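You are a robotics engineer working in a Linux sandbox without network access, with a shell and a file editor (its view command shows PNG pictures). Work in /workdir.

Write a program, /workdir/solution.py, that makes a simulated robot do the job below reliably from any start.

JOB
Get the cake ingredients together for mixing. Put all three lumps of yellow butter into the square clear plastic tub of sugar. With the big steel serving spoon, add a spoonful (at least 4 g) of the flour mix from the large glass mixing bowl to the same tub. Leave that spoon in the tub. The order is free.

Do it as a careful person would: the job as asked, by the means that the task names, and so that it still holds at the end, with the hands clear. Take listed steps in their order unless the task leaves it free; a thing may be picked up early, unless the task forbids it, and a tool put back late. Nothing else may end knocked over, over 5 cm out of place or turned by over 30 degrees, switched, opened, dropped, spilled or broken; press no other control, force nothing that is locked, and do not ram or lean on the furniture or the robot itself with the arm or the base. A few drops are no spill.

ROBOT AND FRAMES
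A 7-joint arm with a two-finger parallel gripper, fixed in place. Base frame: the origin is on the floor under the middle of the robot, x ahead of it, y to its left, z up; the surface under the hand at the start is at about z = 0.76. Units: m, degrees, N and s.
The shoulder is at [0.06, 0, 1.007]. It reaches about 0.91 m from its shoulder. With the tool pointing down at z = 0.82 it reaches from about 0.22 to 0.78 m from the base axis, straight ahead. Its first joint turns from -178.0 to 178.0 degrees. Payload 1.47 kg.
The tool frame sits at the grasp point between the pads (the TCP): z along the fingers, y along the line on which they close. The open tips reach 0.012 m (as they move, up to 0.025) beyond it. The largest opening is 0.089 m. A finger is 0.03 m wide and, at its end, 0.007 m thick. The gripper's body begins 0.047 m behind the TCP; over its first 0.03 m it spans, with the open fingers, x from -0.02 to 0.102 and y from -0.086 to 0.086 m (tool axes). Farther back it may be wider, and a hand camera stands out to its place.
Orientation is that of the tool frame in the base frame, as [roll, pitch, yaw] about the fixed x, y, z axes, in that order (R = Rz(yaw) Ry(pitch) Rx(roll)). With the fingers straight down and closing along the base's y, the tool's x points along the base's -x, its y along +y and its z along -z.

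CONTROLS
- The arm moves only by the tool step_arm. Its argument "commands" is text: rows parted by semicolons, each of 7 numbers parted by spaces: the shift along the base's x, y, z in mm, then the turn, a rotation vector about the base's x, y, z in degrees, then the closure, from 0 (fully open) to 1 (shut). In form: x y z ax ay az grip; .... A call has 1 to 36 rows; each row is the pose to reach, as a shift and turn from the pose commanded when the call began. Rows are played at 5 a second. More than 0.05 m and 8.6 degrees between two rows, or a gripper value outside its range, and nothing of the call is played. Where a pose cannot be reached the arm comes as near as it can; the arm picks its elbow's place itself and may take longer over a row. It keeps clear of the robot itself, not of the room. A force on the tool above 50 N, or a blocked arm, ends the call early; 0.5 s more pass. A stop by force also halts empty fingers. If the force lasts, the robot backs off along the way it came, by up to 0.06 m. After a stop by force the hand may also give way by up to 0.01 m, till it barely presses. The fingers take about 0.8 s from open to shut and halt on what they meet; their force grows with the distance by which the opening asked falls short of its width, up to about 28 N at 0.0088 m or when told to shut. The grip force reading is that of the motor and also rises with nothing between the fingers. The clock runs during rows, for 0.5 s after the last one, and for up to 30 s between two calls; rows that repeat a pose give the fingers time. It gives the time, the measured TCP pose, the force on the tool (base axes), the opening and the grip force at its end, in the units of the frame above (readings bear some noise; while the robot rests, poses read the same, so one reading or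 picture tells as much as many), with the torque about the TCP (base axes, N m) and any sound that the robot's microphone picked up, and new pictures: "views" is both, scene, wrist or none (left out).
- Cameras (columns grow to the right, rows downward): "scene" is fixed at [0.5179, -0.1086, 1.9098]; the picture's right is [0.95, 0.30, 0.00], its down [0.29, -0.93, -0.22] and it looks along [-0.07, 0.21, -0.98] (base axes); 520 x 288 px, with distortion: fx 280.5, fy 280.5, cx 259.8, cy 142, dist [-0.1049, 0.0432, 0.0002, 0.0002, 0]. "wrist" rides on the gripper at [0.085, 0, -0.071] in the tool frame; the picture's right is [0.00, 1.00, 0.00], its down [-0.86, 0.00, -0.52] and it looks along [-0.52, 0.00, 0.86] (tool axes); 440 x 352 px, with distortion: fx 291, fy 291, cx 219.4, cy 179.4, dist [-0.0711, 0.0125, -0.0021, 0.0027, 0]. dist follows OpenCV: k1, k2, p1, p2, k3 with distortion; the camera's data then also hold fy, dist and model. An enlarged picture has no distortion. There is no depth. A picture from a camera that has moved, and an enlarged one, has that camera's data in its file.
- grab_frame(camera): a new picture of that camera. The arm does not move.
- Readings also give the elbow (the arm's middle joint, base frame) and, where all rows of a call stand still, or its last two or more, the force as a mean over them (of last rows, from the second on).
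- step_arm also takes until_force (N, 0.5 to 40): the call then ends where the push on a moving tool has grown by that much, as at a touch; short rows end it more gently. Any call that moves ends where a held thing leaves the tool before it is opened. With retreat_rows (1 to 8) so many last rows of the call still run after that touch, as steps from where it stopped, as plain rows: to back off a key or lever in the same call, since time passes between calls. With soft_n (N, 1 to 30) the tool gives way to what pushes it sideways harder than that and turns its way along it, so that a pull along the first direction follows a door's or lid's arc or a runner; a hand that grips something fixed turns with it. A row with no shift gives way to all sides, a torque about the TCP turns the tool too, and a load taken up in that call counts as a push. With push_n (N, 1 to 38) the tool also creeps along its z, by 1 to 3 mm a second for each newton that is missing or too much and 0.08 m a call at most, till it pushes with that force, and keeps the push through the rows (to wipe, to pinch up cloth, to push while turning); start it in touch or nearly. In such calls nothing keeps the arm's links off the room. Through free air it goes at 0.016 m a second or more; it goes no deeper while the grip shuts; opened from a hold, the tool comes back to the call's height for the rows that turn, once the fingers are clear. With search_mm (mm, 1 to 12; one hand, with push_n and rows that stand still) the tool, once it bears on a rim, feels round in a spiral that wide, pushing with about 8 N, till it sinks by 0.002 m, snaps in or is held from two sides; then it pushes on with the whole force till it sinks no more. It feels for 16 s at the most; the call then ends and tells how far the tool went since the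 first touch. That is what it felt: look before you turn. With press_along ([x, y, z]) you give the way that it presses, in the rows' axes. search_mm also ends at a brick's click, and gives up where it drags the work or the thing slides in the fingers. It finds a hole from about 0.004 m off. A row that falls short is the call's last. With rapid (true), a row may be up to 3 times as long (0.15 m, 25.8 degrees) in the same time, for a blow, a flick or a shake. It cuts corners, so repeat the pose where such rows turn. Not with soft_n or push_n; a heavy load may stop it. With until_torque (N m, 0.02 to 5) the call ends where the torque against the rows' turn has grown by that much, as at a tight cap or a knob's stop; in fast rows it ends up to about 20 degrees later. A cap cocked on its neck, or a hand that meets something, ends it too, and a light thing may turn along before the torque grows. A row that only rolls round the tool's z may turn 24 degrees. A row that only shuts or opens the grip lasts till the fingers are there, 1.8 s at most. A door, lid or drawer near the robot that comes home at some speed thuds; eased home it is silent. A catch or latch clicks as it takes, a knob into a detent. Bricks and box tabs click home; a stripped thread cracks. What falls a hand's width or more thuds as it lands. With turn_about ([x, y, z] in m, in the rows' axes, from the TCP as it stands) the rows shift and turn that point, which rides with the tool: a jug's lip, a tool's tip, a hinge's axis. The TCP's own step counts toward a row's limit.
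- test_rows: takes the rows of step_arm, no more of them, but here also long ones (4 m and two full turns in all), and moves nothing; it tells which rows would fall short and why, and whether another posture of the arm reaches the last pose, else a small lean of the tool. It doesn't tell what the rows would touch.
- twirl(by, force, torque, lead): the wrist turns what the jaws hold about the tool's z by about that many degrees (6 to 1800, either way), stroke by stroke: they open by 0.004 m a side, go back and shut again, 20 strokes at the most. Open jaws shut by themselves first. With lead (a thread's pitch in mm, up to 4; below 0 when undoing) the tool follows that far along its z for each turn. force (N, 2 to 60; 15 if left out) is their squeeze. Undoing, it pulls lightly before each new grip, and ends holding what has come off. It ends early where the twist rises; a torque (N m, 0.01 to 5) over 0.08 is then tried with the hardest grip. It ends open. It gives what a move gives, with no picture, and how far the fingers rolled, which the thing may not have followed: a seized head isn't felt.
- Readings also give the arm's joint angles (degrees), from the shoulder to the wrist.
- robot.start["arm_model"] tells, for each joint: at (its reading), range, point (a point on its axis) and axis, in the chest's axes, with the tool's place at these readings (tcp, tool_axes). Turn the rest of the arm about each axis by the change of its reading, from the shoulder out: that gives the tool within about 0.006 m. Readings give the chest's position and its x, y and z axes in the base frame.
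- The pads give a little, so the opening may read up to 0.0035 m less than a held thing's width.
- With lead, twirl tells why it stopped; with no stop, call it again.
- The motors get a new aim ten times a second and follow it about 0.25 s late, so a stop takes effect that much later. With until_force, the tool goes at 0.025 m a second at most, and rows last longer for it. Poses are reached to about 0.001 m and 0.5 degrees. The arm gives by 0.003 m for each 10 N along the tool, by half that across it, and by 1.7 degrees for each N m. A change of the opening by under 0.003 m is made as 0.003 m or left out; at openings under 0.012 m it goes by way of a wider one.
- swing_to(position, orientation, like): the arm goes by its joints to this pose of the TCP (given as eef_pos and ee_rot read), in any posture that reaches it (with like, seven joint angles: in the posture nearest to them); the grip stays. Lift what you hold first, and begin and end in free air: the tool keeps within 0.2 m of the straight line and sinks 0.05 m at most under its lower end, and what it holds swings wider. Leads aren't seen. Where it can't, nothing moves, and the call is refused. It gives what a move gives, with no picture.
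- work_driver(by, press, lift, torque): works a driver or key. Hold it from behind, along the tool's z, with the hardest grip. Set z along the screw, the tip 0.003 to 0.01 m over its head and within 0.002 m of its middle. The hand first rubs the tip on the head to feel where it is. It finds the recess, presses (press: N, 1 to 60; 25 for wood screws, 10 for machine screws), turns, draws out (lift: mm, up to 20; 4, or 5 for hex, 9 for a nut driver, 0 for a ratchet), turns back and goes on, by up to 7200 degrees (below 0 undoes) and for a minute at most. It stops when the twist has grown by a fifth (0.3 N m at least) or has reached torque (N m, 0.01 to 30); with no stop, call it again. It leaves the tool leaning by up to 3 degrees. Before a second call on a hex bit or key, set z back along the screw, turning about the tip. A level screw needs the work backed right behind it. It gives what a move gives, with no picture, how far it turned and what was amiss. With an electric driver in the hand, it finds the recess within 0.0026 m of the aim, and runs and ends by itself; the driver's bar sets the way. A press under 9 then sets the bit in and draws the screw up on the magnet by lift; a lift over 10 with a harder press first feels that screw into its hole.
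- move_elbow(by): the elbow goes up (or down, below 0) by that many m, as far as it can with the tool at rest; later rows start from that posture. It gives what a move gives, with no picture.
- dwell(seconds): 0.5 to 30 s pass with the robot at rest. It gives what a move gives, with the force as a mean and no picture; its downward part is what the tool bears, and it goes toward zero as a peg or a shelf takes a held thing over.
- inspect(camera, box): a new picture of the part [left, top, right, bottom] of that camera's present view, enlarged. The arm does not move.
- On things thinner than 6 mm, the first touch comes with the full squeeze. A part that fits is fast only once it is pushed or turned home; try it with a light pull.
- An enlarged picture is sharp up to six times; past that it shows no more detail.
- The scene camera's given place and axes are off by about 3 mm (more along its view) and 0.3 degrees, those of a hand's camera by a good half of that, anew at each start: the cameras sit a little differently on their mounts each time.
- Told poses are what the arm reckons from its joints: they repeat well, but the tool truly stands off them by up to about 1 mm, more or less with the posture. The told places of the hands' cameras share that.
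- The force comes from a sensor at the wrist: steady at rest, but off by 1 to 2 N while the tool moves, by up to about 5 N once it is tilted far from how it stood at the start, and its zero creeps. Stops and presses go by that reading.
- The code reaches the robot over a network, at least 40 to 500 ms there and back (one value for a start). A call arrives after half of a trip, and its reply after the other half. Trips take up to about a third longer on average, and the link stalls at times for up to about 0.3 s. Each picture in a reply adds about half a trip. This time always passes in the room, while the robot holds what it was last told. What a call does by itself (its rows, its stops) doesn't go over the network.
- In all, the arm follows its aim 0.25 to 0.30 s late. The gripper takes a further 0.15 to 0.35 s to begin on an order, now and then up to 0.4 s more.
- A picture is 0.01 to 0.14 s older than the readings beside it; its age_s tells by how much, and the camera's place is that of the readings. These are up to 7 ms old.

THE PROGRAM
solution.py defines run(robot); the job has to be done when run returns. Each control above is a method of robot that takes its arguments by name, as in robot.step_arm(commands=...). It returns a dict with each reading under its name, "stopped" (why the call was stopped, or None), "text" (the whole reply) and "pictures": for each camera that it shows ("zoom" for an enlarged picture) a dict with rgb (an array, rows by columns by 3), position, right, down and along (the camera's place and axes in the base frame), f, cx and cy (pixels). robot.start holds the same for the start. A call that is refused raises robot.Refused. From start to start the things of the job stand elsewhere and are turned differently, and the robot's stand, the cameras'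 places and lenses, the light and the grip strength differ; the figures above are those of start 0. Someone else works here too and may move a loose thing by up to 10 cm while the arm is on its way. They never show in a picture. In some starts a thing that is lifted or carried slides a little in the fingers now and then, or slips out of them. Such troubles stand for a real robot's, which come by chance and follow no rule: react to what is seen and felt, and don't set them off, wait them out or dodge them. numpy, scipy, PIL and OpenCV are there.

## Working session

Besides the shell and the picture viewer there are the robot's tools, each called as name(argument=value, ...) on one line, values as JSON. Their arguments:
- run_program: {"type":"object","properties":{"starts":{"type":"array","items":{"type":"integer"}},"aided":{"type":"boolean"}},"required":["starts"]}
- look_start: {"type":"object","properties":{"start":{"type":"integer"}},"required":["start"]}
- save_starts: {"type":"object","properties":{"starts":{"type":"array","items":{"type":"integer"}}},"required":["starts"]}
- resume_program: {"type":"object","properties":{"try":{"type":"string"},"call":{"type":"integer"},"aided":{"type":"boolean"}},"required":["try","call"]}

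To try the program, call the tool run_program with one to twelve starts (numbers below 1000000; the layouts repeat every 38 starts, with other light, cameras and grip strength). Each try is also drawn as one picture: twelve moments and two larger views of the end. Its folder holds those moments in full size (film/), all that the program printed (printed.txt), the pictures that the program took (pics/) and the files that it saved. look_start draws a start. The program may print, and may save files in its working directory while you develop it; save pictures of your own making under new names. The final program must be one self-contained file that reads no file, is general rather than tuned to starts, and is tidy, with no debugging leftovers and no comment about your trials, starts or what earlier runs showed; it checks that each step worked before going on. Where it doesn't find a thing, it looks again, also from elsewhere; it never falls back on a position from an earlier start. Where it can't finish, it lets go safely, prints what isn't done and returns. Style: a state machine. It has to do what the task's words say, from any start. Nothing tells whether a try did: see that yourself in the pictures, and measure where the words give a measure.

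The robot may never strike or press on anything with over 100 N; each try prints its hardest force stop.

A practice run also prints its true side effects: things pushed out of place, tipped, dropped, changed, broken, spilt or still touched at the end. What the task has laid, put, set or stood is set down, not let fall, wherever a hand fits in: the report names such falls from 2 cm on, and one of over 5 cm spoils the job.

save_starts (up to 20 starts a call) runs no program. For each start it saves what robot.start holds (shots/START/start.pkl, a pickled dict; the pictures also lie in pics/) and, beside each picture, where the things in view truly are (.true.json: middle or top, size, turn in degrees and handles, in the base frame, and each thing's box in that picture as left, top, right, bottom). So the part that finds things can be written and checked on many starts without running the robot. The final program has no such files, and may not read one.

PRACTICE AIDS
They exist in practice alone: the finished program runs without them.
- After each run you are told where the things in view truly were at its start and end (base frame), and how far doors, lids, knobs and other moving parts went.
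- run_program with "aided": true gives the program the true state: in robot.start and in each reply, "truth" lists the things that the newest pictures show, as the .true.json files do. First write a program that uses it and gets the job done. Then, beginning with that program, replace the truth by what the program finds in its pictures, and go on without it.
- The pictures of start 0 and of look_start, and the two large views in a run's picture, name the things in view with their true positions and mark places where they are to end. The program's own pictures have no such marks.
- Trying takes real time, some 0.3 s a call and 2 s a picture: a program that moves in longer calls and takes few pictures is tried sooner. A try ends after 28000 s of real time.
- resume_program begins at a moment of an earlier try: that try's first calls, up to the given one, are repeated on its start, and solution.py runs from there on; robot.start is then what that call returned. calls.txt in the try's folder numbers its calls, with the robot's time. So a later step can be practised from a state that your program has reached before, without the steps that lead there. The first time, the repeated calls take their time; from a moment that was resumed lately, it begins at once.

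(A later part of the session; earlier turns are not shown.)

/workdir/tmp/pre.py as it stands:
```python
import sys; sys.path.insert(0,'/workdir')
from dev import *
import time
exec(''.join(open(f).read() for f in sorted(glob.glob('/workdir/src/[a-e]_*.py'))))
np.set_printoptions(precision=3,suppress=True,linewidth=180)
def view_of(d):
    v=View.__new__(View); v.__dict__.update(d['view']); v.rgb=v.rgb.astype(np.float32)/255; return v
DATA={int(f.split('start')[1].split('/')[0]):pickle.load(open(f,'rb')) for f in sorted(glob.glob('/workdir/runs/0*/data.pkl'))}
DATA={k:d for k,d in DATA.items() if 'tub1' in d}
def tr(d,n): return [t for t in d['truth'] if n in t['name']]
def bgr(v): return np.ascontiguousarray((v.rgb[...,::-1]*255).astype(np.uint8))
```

```bash
cd /workdir; cat devsrc/shim.py devsrc/spoon_only.py devsrc/resume_check.py devsrc/weigh3.py; cat tmp/mont.py; for r in 068_start5 069_start0; do echo == $r; cut -c1-200 runs/$r/log.txt | head -90; done
```

```text
# ---- practice shim
import builtins, traceback, time as _time, functools
_log=open('log.txt','w')
def log(*a): builtins.print(*a,file=_log,flush=True)
def print(*a): log('!!',*a); builtins.print(*a)
np.set_printoptions(precision=3,suppress=True,linewidth=200)
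class Spy:
    def __init__(s,robot): s.r=robot; s.n=0; s.start=robot.start; s.Refused=robot.Refused; s.truth=robot.start.get('truth')
    def __getattr__(s,name):
        def call(**kw):
            s.n+=1; r=getattr(s.r,name)(**kw)
            if 'eef_pos' in r and name!='grab_frame':
                ask=f" ask {(1-float(kw['commands'].split()[-1]))*OPENING:.4f}" if 'commands' in kw else ''
                log(f"  {s.n} {name} t{r['time']} p{r['eef_pos']} rot{r['ee_rot']} F{r.get('mean force',r['ft_force']) if name=='dwell' else r['ft_force']}{' M%s'%r['moment'] if name=='dwell' else ''} gap {r['finger_gap']} sq {r['grasp_force']}{ask} q{np.round(r['joint angles']).astype(int).tolist()}",(r['stopped'] or '').split(';')[0])
            else: log(f"  {s.n} {name} {kw.get('camera','')}")
            for line in r['text'].split('\n'):
                if any(w in line for w in ('sound','short','thud','heard','leant','hardest')): log('     >>',line)
                if 'leant' in line: builtins.print('LEANT',s.n,line)
            if r.get('truth') and r.get('pictures'):
                s.truth=r['truth']
                log('     T',' | '.join(f"{t['name'].split()[-1]} {t['centre']} y{t.get('yaw')} t{t.get('tilt')}" for t in r['truth'] if any(w in t['name'] for w in ('butter piece','plastic tub','serving spoon'))))
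                sp=[t for t in r['truth'] if 'serving spoon' in t['name']]; job=s.job
                if sp and job.hold is not None:
                    ps=job.arm.pose; t=sp[0]
                    log('     H',(1000*ps.to_tool(np.array(t['centre']))).round(1),'pitch %.0f'%(t['tilt']-ps.lean),'yaw %.0f'%wrap(t['yaw']+180-ps.heading),'tilt',t['tilt'],'| believed',(1000*ps.to_tool(job.hold.spoon(ps).centre)).round(1),job.hold)
            return r
        return call
def _wrap(name,fn):
    @functools.wraps(fn)
    def state(self):
        log('STATE',name,'cpu %.1f'%_time.process_time())
        nxt=fn(self)
        log('   ->',{'survey':lambda:(self.tub,self.bowl,self.target,len(self.butter)),'size_up_lump':lambda:(self.lump,self.grip),'carry_lump':lambda:self.tub,'carry_spoon':lambda:(self.tub,self.hold),'scoop':lambda:self.hold,'level_spoon':lambda:self.hold,'size_up_spoon':lambda:(self.bowl,self.spoon),'grip_spoon':lambda:self.hold,'pour':lambda:self.flour_in}.get(name,lambda:'')())
        return nxt
    return state
for _n in 'survey search size_up_lump grip_lump carry_lump release_lump size_up_spoon grip_spoon scoop level_spoon carry_spoon pour refill leave_spoon check recover give_up'.split():
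    if hasattr(Job,_n): setattr(Job,_n,_wrap(_n,getattr(Job,_n)))
SETUP=lambda job:None
def run(robot):
    try:
        spy=Spy(robot); spy.job=Job(spy); SETUP(spy.job); spy.job.run()
    except Exception: traceback.print_exc(file=_log); _log.flush(); builtins.print('CRASH')

def SETUP(job): job.lumps_in=3

def run(robot):
    log(sorted(robot.start.keys()))
    robot.start.setdefault('pictures',{})
    robot.start['pictures']=dict(robot.start['pictures'] or {},scene=robot.grab_frame(camera='scene')['pictures']['scene'])
    spy=Spy(robot); job=spy.job=Job(spy)
    job.arm.asked=0.03
    job.tub=Tub(np.array([0.595,0.137,0.902]),-14.0); job.lumps_in=3; job.flour_in=True; job.spoon_left=True
    job.spoon=Spoon(np.array([0.625,0.154,0.87]),30.0,46.0)
    job.survey=job.check
    job.run()

_S=dict(n=0,force=False,refills=0,out=[])
_fl=find_load
def find_load(*a,**k):
    if _S['force']: _S['force']=False; return None
    return _fl(*a,**k)
def SETUP(job):
    job.lumps_in=3; job.MOST_REFILLS=12; job.MOST_TROUBLES=6
    _S['rng']=np.random.default_rng(int(1e4*job.robot.start['pictures']['scene']['rgb'].mean()))
    _next(job)
def _next(job):
    global SETTLE
    SETTLE=float(_S['rng'].choice([22,22,22,32])); _S['force']=bool(_S['n']>0 and _S['rng'].random()<0.4); _S['refills']=job.refills
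def _fz(job,s):
    r=job.robot.dwell(seconds=s); return r['mean force'][2] if 'mean force' in r else r['ft_force'][2]
def _drop(self):
    h=self.arm.pose.heading; empty=_S['n']==3
    if empty: self.arm.move(*plan_turn(self.model,self.hold,self.arm.pose,self.bowl,h,62,BOWL_RIM-0.01),speed=0.08,turn_rate=30); self.arm.rest(1.0)
    self.arm.move(*plan_turn(self.model,self.hold,self.arm.pose,self.bowl,h,10,BOWL_RIM+0.01),speed=0.08,turn_rate=30)
    _fz(self,1.0); a=_fz(self,1.5); self.arm.set_gap(0.022); b=_fz(self,1.5)
    builtins.print('W cycle',_S['n'],'empty' if empty else '','settle',SETTLE,'refills',self.refills-_S['refills'],'pitch %.0f'%self.hold.pitch,'grams %.0f'%((b-a)*102))
    self.hold=None; self.arm.rise(0.07); _S['n']+=1; _next(self)
    return self.size_up_spoon if _S['n']<4 else None
Job.carry_spoon=_wrap('carry_spoon',_drop)
import sys,glob,cv2,numpy as np
run,lo,hi=sys.argv[1],int(sys.argv[2]),int(sys.argv[3]); kinds=sys.argv[4] if len(sys.argv)>4 else 'wrist'
fs=[f for f in sorted(glob.glob(f'runs/{run}/pics/*.png')) if lo<=int(f.split('/')[-1][:3])<=hi and f.split('_')[-1][:-4] in kinds]
ims=[]
for f in fs:
    im=cv2.imread(f); s=min(440/im.shape[1],352/im.shape[0]); im=cv2.resize(im,None,fx=s,fy=s,interpolation=cv2.INTER_CUBIC)
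    c=np.zeros((352,440,3),np.uint8); c[:im.shape[0],:im.shape[1]]=im[:352,:440]; cv2.putText(c,f.split('/')[-1],(5,20),0,0.6,(0,255,0),1); ims.append(c)
while len(ims)%4: ims.append(np.zeros_like(ims[0]))
cv2.imwrite('tmp/m.png',np.vstack([np.hstack(ims[i:i+4]) for i in range(0,len(ims),4)]))
== 068_start5
STATE survey cpu 1.0
  1 step_arm t4.5 p[0.2565, -0.3703, 1.1] rot[-179.9, -9.9, -61.9] F[0.5, -0.1, -0.2] gap 0.0887 sq 0.1 ask 0.0888 q[-31, -22, -25, 117, -10, 73, 9] 
  2 swing_to t5.9 p[0.2569, -0.3715, 1.0999] rot[-179.9, -9.9, -62.0] F[0.0, 0.2, -0.3] gap 0.0887 sq 0.0 q[-60, -19, -2, 117, 0, 72, 0] 
  3 grab_frame scene
  4 inspect scene
  5 inspect scene
   -> (Tub(centre=array([0.534, 0.196, 0.902]), yaw=np.float64(-44.6450642545297)), array([ 0.706, -0.02 ,  0.866]), None, 0)
STATE size_up_spoon cpu 7.2
  6 step_arm t17.1 p[0.716, -0.02, 1.1038] rot[179.9, -20.2, -1.9] F[0.2, 0.1, -0.1] gap 0.0887 sq 0.1 ask 0.0888 q[-22, 22, 27, 74, -12, 65, 7] 
  7 swing_to t18.6 p[0.7158, -0.0208, 1.104] rot[-180.0, -20.0, -1.9] F[0.2, 0.1, 0.0] gap 0.0887 sq 0.1 q[-2, 21, 0, 74, 0, 65, 0] 
  8 grab_frame wrist
  9 step_arm t26.0 p[0.7907, -0.0415, 1.064] rot[179.9, -19.9, -2.9] F[0.0, 0.0, -0.3] gap 0.0887 sq 0.0 ask 0.0888 q[-3, 42, 0, 48, 0, 70, 0] 
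  10 grab_frame wrist
  11 step_arm t28.1 p[0.7948, 0.0381, 1.0644] rot[-180.0, -20.0, 3.0] F[0.1, -0.3, 0.0] gap 0.0887 sq 0.2 ask 0.0888 q[2, 44, 1, 45, -1, 72, 0] 
  12 grab_frame wrist
   -> (array([ 0.706, -0.017,  0.866]), Spoon(centre=array([ 0.75 , -0.009,  0.837]), heading=np.float64(5.965348368711012), tilt=np.float64(28.869495303574215)))
STATE grip_spoon cpu 19.1
  13 step_arm t37.3 p[0.723, -0.0117, 0.8945] rot[-179.9, -22.8, 5.8] F[0.2, 0.0, 0.0] gap 0.0303 sq 0.0 ask 0.0300 q[-4, 27, 3, 101, 4, 29, -10] 
  14 step_arm t40.2 p[0.742, -0.0097, 0.8486] rot[-179.9, -22.8, 5.8] F[0.0, 0.0, 0.0] gap 0.0303 sq 0.0 ask 0.0300 q[-4, 35, 3, 97, 3, 26, -10] 
  15 step_arm t41.4 p[0.7424, -0.0099, 0.8488] rot[180.0, -22.8, 6.0] F[0.3, -0.9, 0.1] gap 0.0088 sq 27.9 ask 0.0000 q[-4, 35, 3, 97, 3, 26, -10] 
   -> SpoonHold(pitch=np.float64(6.0), station=np.float64(0.016))
STATE scoop cpu 19.2
  16 step_arm t44.7 p[0.7338, -0.0103, 0.888] rot[179.9, 1.2, 6.0] F[0.3, -0.1, -1.2] gap 0.0075 sq 27.9 ask 0.0000 q[-1, 48, 0, 59, 0, 74, -7] 
  17 grab_frame wrist
   -> SpoonHold(pitch=np.float64(6.0), station=np.float64(0.016))
STATE refill cpu 19.5
  18 step_arm t52.6 p[0.7187, -0.1003, 0.9489] rot[-179.9, -46.0, -81.5] F[-0.2, 0.6, -0.6] gap 0.0071 sq 27.4 ask 0.0000 q[26, 41, -31, 79, -30, 62, 97] 
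  19 step_arm t54.8 p[0.7156, -0.084, 0.9132] rot[-180.0, -46.1, -81.4] F[0.2, 0.1, -0.5] gap 0.0 sq 20.3 ask 0.0000 q[27, 43, -31, 81, -30, 60, 101] stopped in row 7: the held thing left the tool
!! refill: the held thing slipped
STATE recover cpu 19.5
  20 dwell t56.4 p[0.7158, -0.0841, 0.9136] rot[-179.9, -46.0, -81.5] F[0.16, -0.01, -0.19] M[-0.02, -0.01, 0.01] gap 0.0 sq 20.5 q[27, 43, -31, 81, -30, 60, 101] 
  21 step_arm t57.7 p[0.7158, -0.0841, 0.9136] rot[-179.9, -46.0, -81.5] F[0.1, 0.1, -0.2] gap 0.0299 sq 0.0 ask 0.0300 q[27, 43, -31, 81, -30, 60, 101] 
  22 step_arm t60.0 p[0.7156, -0.084, 0.9834] rot[-179.9, -46.0, -81.5] F[0.2, 0.1, -0.4] gap 0.0299 sq 0.1 ask 0.0300 q[28, 39, -31, 76, -29, 67, 96] 
   -> 
STATE survey cpu 19.6
  23 step_arm t64.5 p[0.2575, -0.3704, 1.1002] rot[-179.9, -10.1, -62.2] F[0.3, 0.0, -0.1] gap 0.0299 sq 0.1 ask 0.0300 q[3, -34, -48, 116, -28, 79, 24] 
  24 swing_to t66.6 p[0.2572, -0.3711, 1.1] rot[179.9, -10.1, -61.9] F[0.4, 0.1, 0.0] gap 0.0299 sq 0.1 q[-60, -19, -1, 117, -1, 72, 0] 
  25 grab_frame scene
  26 inspect scene
   -> (Tub(centre=array([0.534, 0.197, 0.902]), yaw=np.float64(-44.632556169479926)), array([ 0.706, -0.017,  0.866]), None, 0)
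STATE size_up_spoon cpu 21.1
  27 step_arm t73.0 p[0.7152, -0.0178, 1.104] rot[-179.7, -19.9, -1.8] F[0.3, -0.2, 0.0] gap 0.0887 sq 0.1 ask 0.0888 q[-22, 22, 28, 74, -12, 66, 7] 
  28 swing_to t74.5 p[0.7159, -0.0175, 1.1044] rot[180.0, -19.9, -1.6] F[0.2, 0.1, -0.1] gap 0.0887 sq 0.1 q[-2, 21, 0, 74, 0, 65, 0] 
  29 grab_frame wrist
  30 step_arm t80.5 p[0.6555, -0.137, 1.0994] rot[180.0, -20.0, -12.8] F[0.3, 0.0, 0.0] gap 0.0887 sq 0.1 ask 0.0888 q[-9, 10, -5, 89, 1, 60, -1] 
  31 grab_frame wrist
  32 step_arm t82.8 p[0.7322, -0.1603, 1.0998] rot[179.9, -19.9, -13.3] F[0.0, 0.1, -0.2] gap 0.0887 sq 0.0 ask 0.0888 q[-10, 30, -5, 61, 3, 69, -1] 
  33 grab_frame wrist
   -> (array([ 0.706, -0.017,  0.866]), Spoon(centre=array([ 0.708, -0.127,  0.872]), heading=np.float64(247.4531520180627), tilt=np.float64(51.31240174455204)))
STATE grip_spoon cpu 30.5
!! grip_spoon: no way was found to grip the spoon
STATE recover cpu 31.7
  34 dwell t91.1 p[0.7321, -0.1602, 1.0996] rot[179.9, -19.9, -13.3] F[0.08, 0.16, -0.15] M[-0.02, 0.0, -0.04] gap 0.0887 sq 0.0 q[-10, 30, -5, 61, 3, 69, -1] 
  35 step_arm t92.0 p[0.7321, -0.1602, 1.0996] rot[179.9, -19.9, -13.3] F[0.0, 0.1, -0.1] gap 0.0887 sq 0.2 ask 0.0888 q[-10, 30, -5, 61, 3, 69, -1] 
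   -> 
STATE survey cpu 31.8
  36 step_arm t96.1 p[0.2568, -0.3711, 1.0997] rot[179.9, -10.1, -62.0] F[0.1, 0.1, 0.0] gap 0.0887 sq 0.1 ask 0.0888 q[-34, -22, -23, 117, -10, 73, 8] 
  37 swing_to t97.5 p[0.2572, -0.3706, 1.0998] rot[179.9, -10.1, -62.0] F[0.1, 0.1, 0.1] gap 0.0887 sq 0.1 q[-60, -20, -1, 118, -1, 72, 1] 
  38 grab_frame scene
  39 inspect scene
   -> (Tub(centre=array([0.534, 0.196, 0.902]), yaw=np.float64(-44.617381853223776)), array([ 0.706, -0.017,  0.866]), None, 0)
STATE size_up_spoon cpu 33.1
  40 step_arm t103.7 p[0.7157, -0.0171, 1.1036] rot[-180.0, -19.6, -1.4] F[0.0, 0.0, 0.1] gap 0.0887 sq 0.1 ask 0.0888 q[-22, 23, 28, 74, -12, 66, 6] 
  41 swing_to t105.1 p[0.7157, -0.0168, 1.104] rot[180.0, -19.9, -1.4] F[0.3, -0.1, -0.1] gap 0.0887 sq 0.2 q[-2, 21, 0, 74, 0, 65, 0] 
  42 grab_frame wrist
  43 step_arm t111.3 p[0.6538, -0.1383, 1.1003] rot[180.0, -20.1, -13.1] F[-0.2, 0.2, -0.1] gap 0.0887 sq 0.1 ask 0.0888 q[-8, 10, -5, 89, 1, 60, -1] 
  44 grab_frame wrist
  45 step_arm t113.4 p[0.7313, -0.1582, 1.1003] rot[180.0, -20.1, -13.1] F[-0.2, 0.0, -0.2] gap 0.0887 sq 0.2 ask 0.0888 q[-10, 29, -5, 62, 3, 69, -2] 
  46 grab_frame wrist
   -> (array([ 0.706, -0.017,  0.866]), Spoon(centre=array([ 0.699, -0.126,  0.87 ]), heading=np.float64(254.60071530218084), tilt=np.float64(52.43093076710841)))
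STATE grip_spoon cpu 41.8
  47 step_arm t122.9 p[0.7083, -0.0927, 0.9262] rot[-179.9, -46.6, -105.6] F[0.0, -0.2, -0.1] gap 0.0296 sq 0.0 ask 0.0300 q[17, 60, -26, 46, -22, 92, 108] 
  48 step_arm t125.8 p[0.6985, -0.1282, 0.8926] rot[-179.8, -46.6, -105.6] F[-0.1, 0.2, -0.1] gap 0.0296 sq 0.0 ask 0.0300 q[17, 56, -26, 58, -24, 83, 110] 
  49 step_arm t127.7 p[0.6985, -0.1281, 0.8926] rot[-179.8, -46.6, -105.6] F[-0.1, 0.1, -0.2] gap 0.0095 sq 28.0 ask 0.0000 q[17, 56, -26, 58, -24, 83, 110] 
   -> SpoonHold(pitch=np.float64(6.0), station=np.float64(0.036000000000000004))
STATE refill cpu 41.9
  50 step_arm t135.6 p[0.8023, -0.0359, 0.9633] rot[-179.7, -45.9, -11.8] F[-0.1, 0.1, -0.6] gap 0.0095 sq 27.9 ask 0.0000 q[6, 31, -10, 96, -15, 8, 25] 
  51 step_arm t136.5 p[0.8023, -0.0362, 0.9632] rot[-179.8, -45.8, -11.8] F[0.0, 0.1, -0.6] gap 0.0095 sq 28.2 ask 0.0000 q[6, 31, -10, 96, -15, 8, 25] 
  52 step_arm t140.4 p[0.7705, -0.0302, 0.8937] rot[-179.9, -46.2, -11.6] F[0.1, -0.1, 0.6] gap 0.0092 sq 27.9 ask 0.0000 q[14, 34, -20, 107, -17, -5, 31] 
  53 step_arm t142.7 p[0.7596, -0.0282, 0.8624] rot[-179.8, -28.2, -11.7] F[0.1, -0.2, 0.5] gap 0.0092 sq 27.4 ask 0.0000 q[-2, 35, 0, 96, -13, 21, 20] 
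  54 step_arm t143.9 p[0.7595, -0.028, 0.8621] rot[-179.8, -28.2, -11.7] F[-0.2, 0.1, -0.1] gap 0.0296 sq 0.0 ask 0.0300 q[-2, 35, 0, 97, -13, 21, 20] 
  55 step_arm t146.2 p[0.7458, -0.0249, 0.9091] rot[-179.7, -28.2, -11.7] F[-0.1, -0.2, -0.2] gap 0.0296 sq 0.0 ask 0.0300 q[-3, 28, 1, 99, -12, 25, 20] 
  56 step_arm t148.7 p[0.7458, -0.0252, 0.999] rot[-179.8, -28.2, -11.7] F[0.0, -0.2, -0.1] gap 0.0296 sq 0.0 ask 0.0300 q[-3, 23, 3, 92, -10, 37, 17] 
   -> 
STATE size_up_spoon cpu 42.1
  57 step_arm t150.7 p[0.7146, -0.0174, 1.1041] rot[-179.8, -20.2, -1.5] F[-0.1, 0.1, -0.1] gap 0.0887 sq 0.1 ask 0.0888 q[-6, 20, 6, 75, -2, 64, 1] 
  58 grab_frame wrist
  59 step_arm t156.4 p[0.7597, -0.0666, 1.1452] rot[-179.8, -20.2, -5.5] F[-0.1, 0.2, 0.2] gap 0.0887 sq 0.1 ask 0.0888 q[-7, 41, 4, 35, -3, 84, 1] 
  60 grab_frame wrist
  61 step_arm t158.7 p[0.7565, 0.0081, 1.1453] rot[-180.0, -20.0, 0.6] F[0.2, -0.2, 0.0] gap 0.0887 sq 0.1 ask 0.0888 q[-2, 38, 6, 41, -4, 82, 1] 
== 069_start0
STATE survey cpu 0.6
  1 step_arm t7.7 p[0.2632, -0.3673, 1.1005] rot[-180.0, -10.2, -61.1] F[0.0, 0.4, -0.1] gap 0.0888 sq 0.1 ask 0.0888 q[-15, -25, -36, 117, -17, 74, 14] 
  2 swing_to t9.5 p[0.2636, -0.3673, 1.0994] rot[-179.9, -10.1, -61.0] F[0.0, 0.4, -0.3] gap 0.0888 sq 0.1 q[-59, -20, -2, 118, -1, 72, 0] 
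  3 grab_frame scene
  4 inspect scene
  5 inspect scene
   -> (Tub(centre=array([0.596, 0.153, 0.902]), yaw=np.float64(16.96330550573613)), array([ 0.655, -0.072,  0.866]), None, 0)
STATE size_up_spoon cpu 5.2
  6 step_arm t19.0 p[0.6644, -0.073, 1.1045] rot[180.0, -19.8, -7.1] F[0.0, 0.2, -0.3] gap 0.0888 sq 0.1 ask 0.0888 q[-26, 11, 22, 88, -5, 62, 4] 
  7 swing_to t20.5 p[0.6649, -0.0734, 1.104] rot[180.0, -19.8, -7.1] F[-0.1, 0.4, -0.4] gap 0.0888 sq 0.0 q[-7, 10, 0, 89, 0, 61, 0] 
  8 grab_frame wrist
  9 step_arm t26.3 p[0.7384, -0.0972, 1.0589] rot[179.7, -20.1, -8.0] F[-0.1, 0.3, -0.2] gap 0.0888 sq 0.0 ask 0.0888 q[-7, 27, -1, 73, 0, 60, 0] 
  10 grab_frame wrist
  11 step_arm t28.5 p[0.7297, -0.0169, 1.0595] rot[179.8, -20.2, -1.3] F[0.1, 0.3, -0.3] gap 0.0888 sq 0.1 ask 0.0888 q[-3, 23, 2, 78, -1, 58, 0] 
  12 grab_frame wrist
   -> (array([ 0.654, -0.068,  0.866]), Spoon(centre=array([ 0.698, -0.06 ,  0.839]), heading=np.float64(5.637383237430087), tilt=np.float64(27.804491004919853)))
STATE grip_spoon cpu 13.9
  13 step_arm t36.5 p[0.6717, -0.0638, 0.8972] rot[-180.0, -21.8, 5.8] F[0.0, 0.2, 0.0] gap 0.0296 sq 0.1 ask 0.0300 q[-10, 19, 3, 112, 8, 28, -19] 
  14 step_arm t39.4 p[0.6905, -0.0613, 0.8509] rot[-180.0, -21.8, 5.9] F[-0.1, 0.0, -0.1] gap 0.0296 sq 0.1 ask 0.0300 q[-9, 27, 3, 109, 8, 23, -19] 
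  15 step_arm t41.0 p[0.6905, -0.0615, 0.8511] rot[-180.0, -21.8, 5.9] F[0.3, -0.3, 0.1] gap 0.0092 sq 28.4 ask 0.0000 q[-9, 27, 3, 109, 8, 23, -19] 
   -> SpoonHold(pitch=np.float64(6.0), station=np.float64(0.016))
STATE scoop cpu 14.0
  16 step_arm t44.3 p[0.6809, -0.0625, 0.8881] rot[179.9, 1.0, 5.7] F[0.5, -0.1, -1.3] gap 0.0072 sq 27.6 ask 0.0000 q[-5, 35, -1, 81, 0, 65, -12] 
  17 grab_frame wrist
   -> SpoonHold(pitch=np.float64(6.0), station=np.float64(0.016))
STATE refill cpu 14.2
  18 step_arm t52.5 p[0.6594, -0.152, 0.9484] rot[179.6, -46.1, -85.9] F[-0.1, 0.4, -0.9] gap 0.0072 sq 28.1 ask 0.0000 q[21, 30, -26, 93, -39, 61, 104] 
  19 step_arm t55.8 p[0.6571, -0.1301, 0.8996] rot[179.6, -46.2, -85.9] F[0.0, -0.7, -0.7] gap 0.0072 sq 28.1 ask 0.0000 q[22, 33, -25, 96, -39, 58, 110] stopped in row 10: the force on the tool chang
  20 step_arm t57.3 p[0.6582, -0.1304, 0.91] rot[-179.7, -46.2, -86.4] F[-0.2, -0.5, -1.1] gap 0.0072 sq 28.0 ask 0.0000 q[22, 32, -26, 96, -39, 59, 109] 
  21 step_arm t59.8 p[0.6574, -0.1071, 0.9028] rot[-179.7, -28.5, -86.8] F[-0.1, -0.3, -0.1] gap 0.0072 sq 28.2 ask 0.0000 q[14, 29, -19, 94, -23, 57, 97] stopped in row 7: the force on the tool chang
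  22 step_arm t60.7 p[0.6566, -0.1073, 0.8959] rot[179.8, -29.1, -86.6] F[0.0, 0.3, -0.6] gap 0.0 sq 22.9 ask 0.0000 q[14, 30, -19, 94, -24, 57, 98] stopped in row 2: the held thing left the tool
!! refill: the held thing slipped
STATE recover cpu 14.3
  23 dwell t62.4 p[0.6566, -0.1072, 0.8959] rot[179.9, -29.1, -86.6] F[0.08, 0.14, -0.03] M[-0.02, 0.0, 0.0] gap 0.0 sq 23.3 q[15, 30, -19, 94, -24, 57, 98] 
  24 step_arm t63.9 p[0.6566, -0.1073, 0.8959] rot[179.9, -29.1, -86.6] F[0.1, 0.1, 0.0] gap 0.03 sq 0.1 ask 0.0300 q[15, 30, -19, 94, -24, 57, 98] 
  25 step_arm t66.2 p[0.6571, -0.1075, 0.9658] rot[179.9, -29.0, -86.7] F[-0.2, -0.2, -0.5] gap 0.03 sq 0.0 ask 0.0300 q[15, 26, -19, 89, -23, 65, 94] 
   -> 
STATE survey cpu 14.3
  26 step_arm t70.6 p[0.2636, -0.3668, 1.1002] rot[-179.9, -9.9, -61.0] F[0.2, -0.1, -0.2] gap 0.03 sq 0.1 ask 0.0300 q[-8, -28, -41, 117, -21, 76, 17] 
  27 swing_to t72.5 p[0.2635, -0.3673, 1.0997] rot[-180.0, -9.9, -60.9] F[0.0, -0.3, -0.3] gap 0.03 sq 0.2 q[-59, -19, -2, 117, -1, 72, 0] 
  28 grab_frame scene
  29 inspect scene
   -> (Tub(centre=array([0.596, 0.153, 0.902]), yaw=np.float64(16.842642823440244)), array([ 0.654, -0.068,  0.866]), None, 0)
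STATE size_up_spoon cpu 15.4
  30 step_arm t78.3 p[0.6638, -0.0692, 1.1038] rot[-179.8, -20.1, -6.8] F[0.0, -0.2, -0.2] gap 0.0888 sq 0.0 ask 0.0888 q[-27, 10, 22, 89, -5, 61, 3] 
  31 swing_to t79.8 p[0.6634, -0.0697, 1.104] rot[-179.9, -19.7, -6.8] F[0.1, -0.3, -0.1] gap 0.0888 sq 0.1 q[-7, 10, 1, 89, 0, 62, 0] 
  32 grab_frame wrist
  33 step_arm t85.4 p[0.6221, -0.1945, 1.0882] rot[179.7, -20.3, -18.7] F[0.0, -0.2, -0.1] gap 0.0888 sq 0.1 ask 0.0888 q[-14, 7, -5, 96, 1, 57, -1] 
  34 grab_frame wrist
  35 step_arm t87.7 p[0.7018, -0.1843, 1.0888] rot[180.0, -20.5, -16.1] F[0.0, -0.1, -0.1] gap 0.0888 sq 0.1 ask 0.0888 q[-13, 23, -4, 74, 2, 63, -1] 
  36 grab_frame wrist
   -> (array([ 0.654, -0.068,  0.866]), Spoon(centre=array([ 0.658, -0.164,  0.857]), heading=np.float64(274.44520922028715), tilt=np.float64(43.71368729288469)))
STATE grip_spoon cpu 22.9
  37 step_arm t96.2 p[0.657, -0.1554, 0.9294] rot[179.7, -38.1, -85.3] F[-0.1, 0.0, 0.0] gap 0.0304 sq 0.0 ask 0.0300 q[12, 28, -19, 94, -35, 58, 100] 
  38 step_arm t99.1 p[0.6596, -0.1854, 0.89] rot[179.8, -38.1, -85.3] F[0.0, -0.4, 0.2] gap 0.0304 sq 0.0 ask 0.0300 q[9, 32, -20, 95, -35, 52, 100] 
  39 step_arm t100.7 p[0.6596, -0.1852, 0.89] rot[179.8, -38.0, -85.3] F[0.0, -0.4, 0.1] gap 0.012 sq 27.4 ask 0.0000 q[9, 32, -20, 95, -35, 52, 100] 
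   -> SpoonHold(pitch=np.float64(6.0), station=np.float64(0.056))
STATE refill cpu 23.0
  40 step_arm t107.9 p[0.7617, -0.0998, 0.9777] rot[-179.9, -46.3, -16.4] F[-0.5, -0.3, -1.0] gap 0.0112 sq 27.9 ask 0.0000 q[2, 24, -12, 105, -19, 6, 27] 
  41 step_arm t111.3 p[0.7387, -0.0922, 0.9259] rot[179.9, -46.4, -16.3] F[0.1, -0.5, -0.8] gap 0.0112 sq 28.0 ask 0.0000 q[10, 26, -21, 113, -22, -4, 33] stopped in row 10: the force on the tool chan
  42 step_arm t112.9 p[0.7395, -0.0931, 0.9361] rot[-180.0, -46.4, -16.3] F[-0.3, -0.4, -1.0] gap 0.0112 sq 27.7 ask 0.0000 q[8, 25, -20, 112, -22, -2, 32] 
  43 step_arm t115.0 p[0.7249, -0.0901, 0.9266] rot[-179.9, -27.9, -16.5] F[0.8, -0.7, 0.1] gap 0.0112 sq 27.2 ask 0.0000 q[-6, 24, -1, 102, -9, 26, 17] 
  44 step_arm t116.3 p[0.7253, -0.09, 0.9252] rot[-179.9, -27.8, -16.5] F[0.0, -0.8, -1.0] gap 0.0112 sq 27.5 ask 0.0000 q[-6, 24, -1, 102, -9, 26, 16] stopped in row 3: the force on the tool changed 
  45 step_arm t117.7 p[0.7252, -0.09, 0.9265] rot[-179.9, -27.8, -16.5] F[-0.3, -0.7, -0.4] gap 0.03 sq 0.1 ask 0.0300 q[-6, 24, -1, 102, -9, 26, 16] 
  46 step_arm t120.0 p[0.7113, -0.0859, 0.9728] rot[179.7, -28.1, -16.3] F[0.0, -0.4, -0.3] gap 0.03 sq 0.1 ask 0.0300 q[-6, 18, -1, 103, -9, 31, 16] 
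  47 step_arm t122.5 p[0.7109, -0.0857, 1.0627] rot[179.7, -28.1, -16.3] F[0.1, -0.4, -0.2] gap 0.03 sq 0.0 ask 0.0300 q[-6, 15, 0, 93, -7, 45, 14] 
   -> 
STATE size_up_spoon cpu 23.2
  48 step_arm t124.3 p[0.6623, -0.0687, 1.1051] rot[179.9, -20.3, -6.7] F[0.2, -0.4, -0.5] gap 0.0888 sq 0.1 ask 0.0888 q[-8, 9, 2, 90, -1, 61, 0] 
  49 grab_frame wrist
  50 step_arm t129.8 p[0.7444, -0.1348, 1.1372] rot[179.8, -19.8, -11.1] F[0.0, -0.5, -0.3] gap 0.0888 sq 0.1 ask 0.0888 q[-11, 37, 0, 44, 0, 80, 0] 
  51 grab_frame wrist
  52 step_arm t131.9 p[0.7526, -0.0562, 1.1376] rot[179.4, -20.0, -4.6] F[0.0, -0.3, -0.3] gap 0.0888 sq 0.1 ask 0.0888 q[-5, 35, 1, 46, -2, 78, 1] 
  53 grab_frame wrist
   -> (array([ 0.654, -0.068,  0.866]), Spoon(centre=array([ 0.736, -0.093,  0.852]), heading=np.float64(345.3420837441114), tilt=np.float64(33.87205991331467)))
STATE grip_spoon cpu 30.8
  54 step_arm t139.1 p[0.7471, -0.0961, 0.9307] rot[179.7, -27.8, -14.6] F[0.0, -0.4, -0.2] gap 0.0296 sq 0.1 ask 0.0300 q[-5, 28, -3, 96, -5, 29, 11] 
  55 step_arm t142.0 p[0.7701, -0.1021, 0.8867] rot[179.7, -27.8, -14.6] F[-0.1, -0.4, -0.3] gap 0.0296 sq 0.0 ask 0.0300 q[-6, 36, -3, 91, -5, 26, 11] 
  56 step_arm t143.6 p[0.77, -0.1021, 0.8866] rot[179.7, -27.8, -14.6] F[-0.2, -0.6, -0.4] gap 0.0112 sq 27.5 ask 0.0000 q[-5, 36, -3, 91, -5, 26, 11] 
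   -> SpoonHold(pitch=np.float64(6.0), station=np.float64(0.066))
STATE refill cpu 30.9
  57 step_arm t150.9 p[0.6615, -0.1876, 0.9856] rot[179.8, -45.9, -86.4] F[0.0, -0.4, -0.9] gap 0.0112 sq 28.2 ask 0.0000 q[18, 28, -27, 90, -38, 62, 99] 
  58 step_arm t155.4 p[0.6594, -0.1551, 0.9178] rot[179.9, -45.8, -86.4] F[-0.2, -0.7, 0.9] gap 0.0112 sq 27.7 ask 0.0000 q[20, 32, -26, 95, -39, 58, 107] stopped in row 12: the force on the tool chan
  59 step_arm t156.9 p[0.6592, -0.1562, 0.9282] rot[179.9, -45.9, -86.4] F[-0.1, -0.6, -1.1] gap 0.0112 sq 27.8 ask 0.0000 q[20, 31, -26, 94, -39, 59, 106] 
  60 step_arm t159.1 p[0.6593, -0.1507, 0.9174] rot[179.9, -28.2, -86.5] F[-0.4, -0.6, -0.9] gap 0.0112 sq 28.3 ask 0.0000 q[10, 29, -20, 92, -22, 57, 92] 
  61 step_arm t161.6 p[0.6585, -0.1503, 0.8847] rot[179.9, -28.0, -86.5] F[0.1, -0.3, 0.4] gap 0.0112 sq 28.0 ask 0.0000 q[10, 31, -20, 94, -22, 53, 93] stopped in row 8: the force on the tool changed
  62 step_arm t163.1 p[0.6585, -0.1502, 0.8854] rot[179.9, -28.1, -86.6] F[-1.0, 0.3, 1.3] gap 0.0296 sq 0.0 ask 0.0300 q[10, 31, -20, 94, -22, 53, 93] 
  63 step_arm t165.4 p[0.6582, -0.1366, 0.9316] rot[179.9, -28.1, -86.5] F[0.2, -0.1, -0.4] gap 0.0296 sq 0.1 ask 0.0300 q[12, 28, -20, 92, -22, 59, 92] 
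  64 step_arm t168.0 p[0.6582, -0.1366, 1.0216] rot[179.9, -28.1, -86.6] F[0.2, -0.4, -0.4] gap 0.0296 sq 0.1 ask 0.0300 q[12, 25, -20, 82, -21, 71, 87] 
   -> 
```

```bash
cd /workdir; ls runs/068_start5/pics | grep png | head -14; ls runs/069_start0/pics | grep png | head -14; ls runs/068_start5/film; head -30 runs/068_start5/calls.txt | cut -c1-150; python - <<'E'
import cv2,numpy as np,glob
fs=['runs/068_start5/pics/022_wrist.png','runs/069_start0/pics/022_wrist.png']
fs+=sorted(glob.glob('runs/069_start1*/pics/022_wrist.png'))[:1]
ims=[cv2.imread(f) for f in fs]
cv2.imwrite('tmp/m.png',np.hstack(ims))
E
```

```text
000_scene.png
000_wrist.png
004_scene.png
005_zoom.png
006_zoom.png
010_wrist.png
013_wrist.png
015_wrist.png
022_wrist.png
033_scene.png
034_zoom.png
038_wrist.png
041_wrist.png
043_wrist.png
000_scene.png
000_wrist.png
004_scene.png
005_zoom.png
006_zoom.png
010_wrist.png
013_wrist.png
015_wrist.png
022_wrist.png
037_scene.png
038_zoom.png
042_wrist.png
045_wrist.png
047_wrist.png
00_0s.png
01_6s.png
02_37s.png
03_53s.png
04_64s.png
05_81s.png
06_97s.png
07_111s.png
08_136s.png
09_156s.png
10_190s.png
11_211s.png
1 4.5 s step_arm
2 5.9 s swing_to
3 6.0 s grab_frame
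4 6.9 s inspect
5 7.7 s inspect
6 17.1 s step_arm
7 18.6 s swing_to
8 18.7 s grab_frame
9 26.0 s step_arm
10 26.2 s grab_frame
11 28.1 s step_arm
12 28.2 s grab_frame
13 37.3 s step_arm
14 40.2 s step_arm
15 41.4 s step_arm
16 44.7 s step_arm
17 44.9 s grab_frame
18 52.6 s step_arm
19 54.8 s step_arm
20 56.4 s dwell
21 57.7 s step_arm
22 60.0 s step_arm
23 64.5 s step_arm
24 66.6 s swing_to
25 66.7 s grab_frame
26 67.8 s inspect
27 73.0 s step_arm
28 74.5 s swing_to
29 74.6 s grab_frame
30 80.5 s step_arm
```

View /workdir/tmp/m.png

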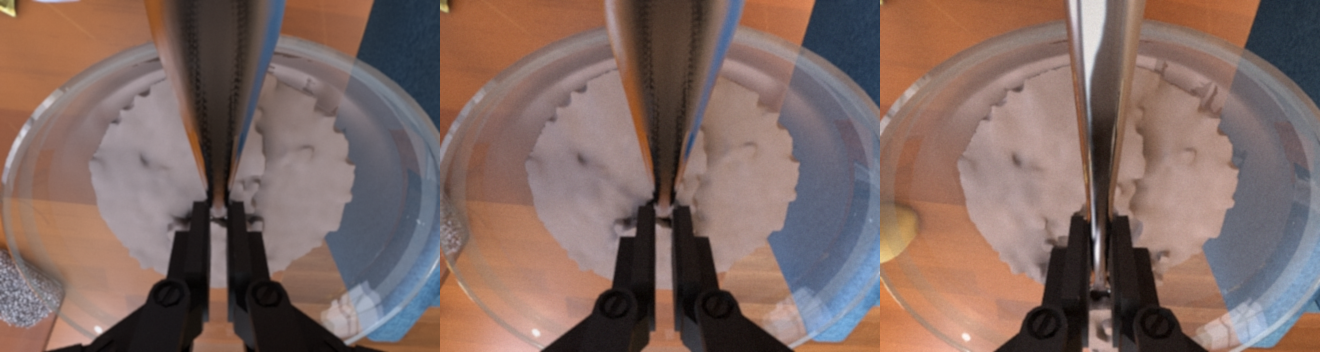

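```bash
cd /workdir; cat devsrc/collect2.py devsrc/drops.py devsrc/force_refill.py; cat tmp/holdset.py; grep -n "H \[" runs/066*/log.txt | cut -c1-170 | head -50
```

```text
import pickle, traceback
def run(robot):
    data=[]; T=robot.start['truth']
    bowl=[t for t in T if 'glass mixing bowl' in t['name']][0]; yaw=bowl['yaw']+90; c=np.array(bowl['centre'])
    fr=lambda x,y: at_height(c+x*toward(yaw)+y*toward(yaw+90),TABLE+0.024)
    arm=Arm(robot); K=arm.model
    try:
        for dx,dy in ((-0.055,-0.02),(-0.03,0.07),(0.0,-0.16),(-0.02,-0.27),(-0.2,0.17)):
            target=fr(0.064+dx,0.417+dy); p=plan_overlook(K,target,0.32); az=K.azimuth(target)
            item=dict(target=target,mill=fr(0.064,0.417),yaw=yaw,views=[],poses=[],truth={})
            for k,shift in enumerate((-0.035*toward(az),0.035*toward(az+90),np.zeros(3))):
                q=p.shifted(shift)
                if k==0: arm.travel(q); arm.restore_posture()
                else: arm.move(q)
                r=robot.grab_frame(camera='wrist'); item['views'].append(r['pictures']['wrist']); item['poses'].append((q.p,q.heading,q.lean))
                item['truth']=r['truth']
            data.append(item)
    except Exception: traceback.print_exc()
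    pickle.dump(data,open('stereo.pkl','wb'))
import pickle
_D=[]; _rng=[None]
def _pack(v): return {**v.__dict__,'rgb':(v.rgb*255).round().astype(np.uint8)}
def _true(job):
    t=[t for t in job.robot.truth if 'serving spoon' in t['name']][0]
    return Spoon(np.array(t['centre']),wrap(t['yaw']+180),float(t['tilt']))
def SETUP(job):
    job.lumps_in=3; job.MOST_REFILLS=20
    _rng[0]=np.random.default_rng(int(1e4*job.robot.start['pictures']['scene']['rgb'].mean()))
def _size_up(self):
    self.arm.ask_gap(OPENING)
    self.arm.travel(plan_overlook(self.model,self.bowl,0.34)); self.arm.restore_posture()
    views=[self.arm.look('wrist')]; sp=_true(self)
    self.bowl,score=find_bowl(views[0],self.bowl,0.12)
    mid=sp.point(0.04)
    for side in (-1,1):
        self.arm.travel(plan_overlook(self.model,mid+side*0.04*toward(sp.heading+90),0.3)); views.append(self.arm.look('wrist'))
    _D.append(dict(views=[_pack(v) for v in views],bowl=self.bowl,spoon=sp.__dict__)); pickle.dump(_D,open('drops.pkl','wb'))
    builtins.print('spoon',(sp.centre-self.bowl).round(3),round(sp.heading),sp.tilt)
    if len(_D)>=5 or level_gap(sp.centre,self.bowl)>0.16: return None
    self.spoon=sp
    return self.grip_spoon
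Job.size_up_spoon=_wrap('size_up_spoon',_size_up)
def _level(self):
    r=_rng[0]; hold=self.hold
    heading=self.model.azimuth(self.bowl)+r.uniform(-90,90)
    turn=plan_turn(self.model,hold,self.arm.pose,self.bowl,heading,r.choice([22,22,45,62]))
    k=r.integers(0,len(turn)+1)
    if k: self.arm.move(*turn[:k],speed=0.08,turn_rate=30)
    else: self.arm.rise(0.03)
    builtins.print('drop at',k,len(turn),round(self.hold.spoon(self.arm.pose).tilt))
    self.arm.set_gap(0.02); self.hold=None; self.arm.rest(1.0); self.arm.rise(0.07)
    return self.size_up_spoon
Job.level_spoon=_wrap('level_spoon',_level)

_fl=find_load; _cnt=[0]
def find_load(*a,**k):
    _cnt[0]+=1
    return None if _cnt[0] in FAILS else _fl(*a,**k)
FAILS=(1,)
exec(open('/workdir/tmp/pre.py').read())
import re
def holdset(pattern):
    out=[]
    for d in sorted(f[:-8] for f in glob.glob('/workdir/runs/'+pattern+'/log.txt')):
        pics=sorted(glob.glob(d+'/pics/*_wrist.png'))[1:]; k=-1; st=None
        for l in open(d+'/log.txt'):
            if l.startswith('STATE'): st=l.split()[1]
            m=re.search(r' p(\[.*?\]) rot(\[.*?\])',l)
            if m: p=np.array(eval(m[1])); R=Rotation.from_euler('xyz',eval(m[2]),degrees=True).as_matrix()
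            if 'grab_frame wrist' in l: k+=1
            m=re.search(r'H \[(.*?)\] pitch (\S+) yaw (\S+) tilt (\S+)',l)
            if m and k>=0:
                h=wrap(bearing(R[:,1])+90); pose=Pose(p,h,float(np.degrees(np.arctan2(R[:,2]@toward(h),-R[2,2]))))
                if out and out[-1]['file']==pics[k]: continue
                out.append(dict(file=pics[k],state=st,pose=pose,R=R,centre=np.array(m[1].split(),float)/1000,pitch=float(m[2]),view=View(loadpic(pics[k])),run=d.split('/')[-1]))
    return out
runs/066_start276/log.txt:253:     H [ 3.   0.3 12.3] pitch 14 yaw 0 tilt 13 | believed [ 2.7  0.  13.7] SpoonHold(pitch=6)
runs/066_start276/log.txt:259:     H [ 8.9  0.2 25.4] pitch 72 yaw 0 tilt 62 | believed [ 3.5  0.  15.1] SpoonHold(pitch=np.float64(11.5))
runs/066_start276/log.txt:308:     H [ 7.4  0.2 11.2] pitch 8 yaw 0 tilt 7 | believed [ 2.7  0.  13.7] SpoonHold(pitch=6)
runs/066_start276/log.txt:314:     H [ 6.4 -0.3 11.6] pitch 8 yaw 0 tilt 4 | believed [ 2.8  0.  13.8] SpoonHold(pitch=np.float64(6.5))
runs/066_start276/log.txt:320:     H [ 4.9  0.2 12.7] pitch 10 yaw 0 tilt 6 | believed [ 2.8  0.  13.8] SpoonHold(pitch=np.float64(6.5))
runs/066_start276/log.txt:327:     H [ 5.4  0.1 11.7] pitch 10 yaw -0 tilt 63 | believed [ 2.9 -0.  14.1] SpoonHold(pitch=np.float64(7.5))
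runs/066_start283/log.txt:258:     H [ 4.9  0.6 14.2] pitch 7 yaw 1 tilt 6 | believed [ 2.7 -0.  13.7] SpoonHold(pitch=6)
runs/066_start283/log.txt:264:     H [ 5.1  0.5 14.3] pitch 10 yaw -0 tilt 3 | believed [ 3.1 -0.  14.5] SpoonHold(pitch=np.float64(9.0))
runs/066_start283/log.txt:270:     H [ 4.5  0.9 14.2] pitch 10 yaw -0 tilt 3 | believed [ 3.1 -0.  14.4] SpoonHold(pitch=np.float64(8.5))
runs/066_start283/log.txt:277:     H [ 5.   0.1 14.5] pitch 5 yaw -0 tilt 57 | believed [ 3.  -0.  14.2] SpoonHold(pitch=np.float64(8.0))
```

```bash
cd /workdir; for r in 065_start276 065_start283; do echo == $r; cat runs/$r/printed.txt | cut -c1-200 | head -30; done; ls runs | tail -30
```

```text
== 065_start276
level_spoon: the held thing slipped
size_up_spoon: the spoon is not to be seen in the bowl
size_up_spoon: the spoon is not to be seen in the bowl
size_up_spoon: the spoon is not to be seen in the bowl
size_up_spoon: the spoon is not to be seen in the bowl
size_up_spoon: the spoon is not to be seen in the bowl
size_up_spoon: the spoon is not to be seen in the bowl
size_up_spoon: the spoon is not to be seen in the bowl
size_up_spoon: the spoon is not to be seen in the bowl
size_up_spoon: the spoon is not to be seen in the bowl
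size_up_spoon: the spoon is not to be seen in the bowl
size_up_spoon: the spoon is not to be seen in the bowl
size_up_spoon: the spoon is not to be seen in the bowl
size_up_spoon: the spoon is not to be seen in the bowl
size_up_spoon: the spoon is not to be seen in the bowl
size_up_spoon: the spoon is not to be seen in the bowl
Not done. Not known to be in the tub: a spoonful of flour, the spoon.
== 065_start283
level_spoon: the held thing slipped
scoop: the held thing slipped
scoop: the handle is not in the fingers
Done: the butter, a spoonful of flour and the spoon are in the tub.
067_start276
067_start283
067_start31
067_start37
067_start5
067_start6
068_start14
068_start20
068_start276
068_start283
068_start31
068_start34
068_start37
068_start5
069_start0
069_start1
069_start2
069_start3
069_start31
069_start34
069_start69
069_start72
070_start10
070_start11
070_start12
070_start31
070_start6
070_start7
070_start8
070_start9
```

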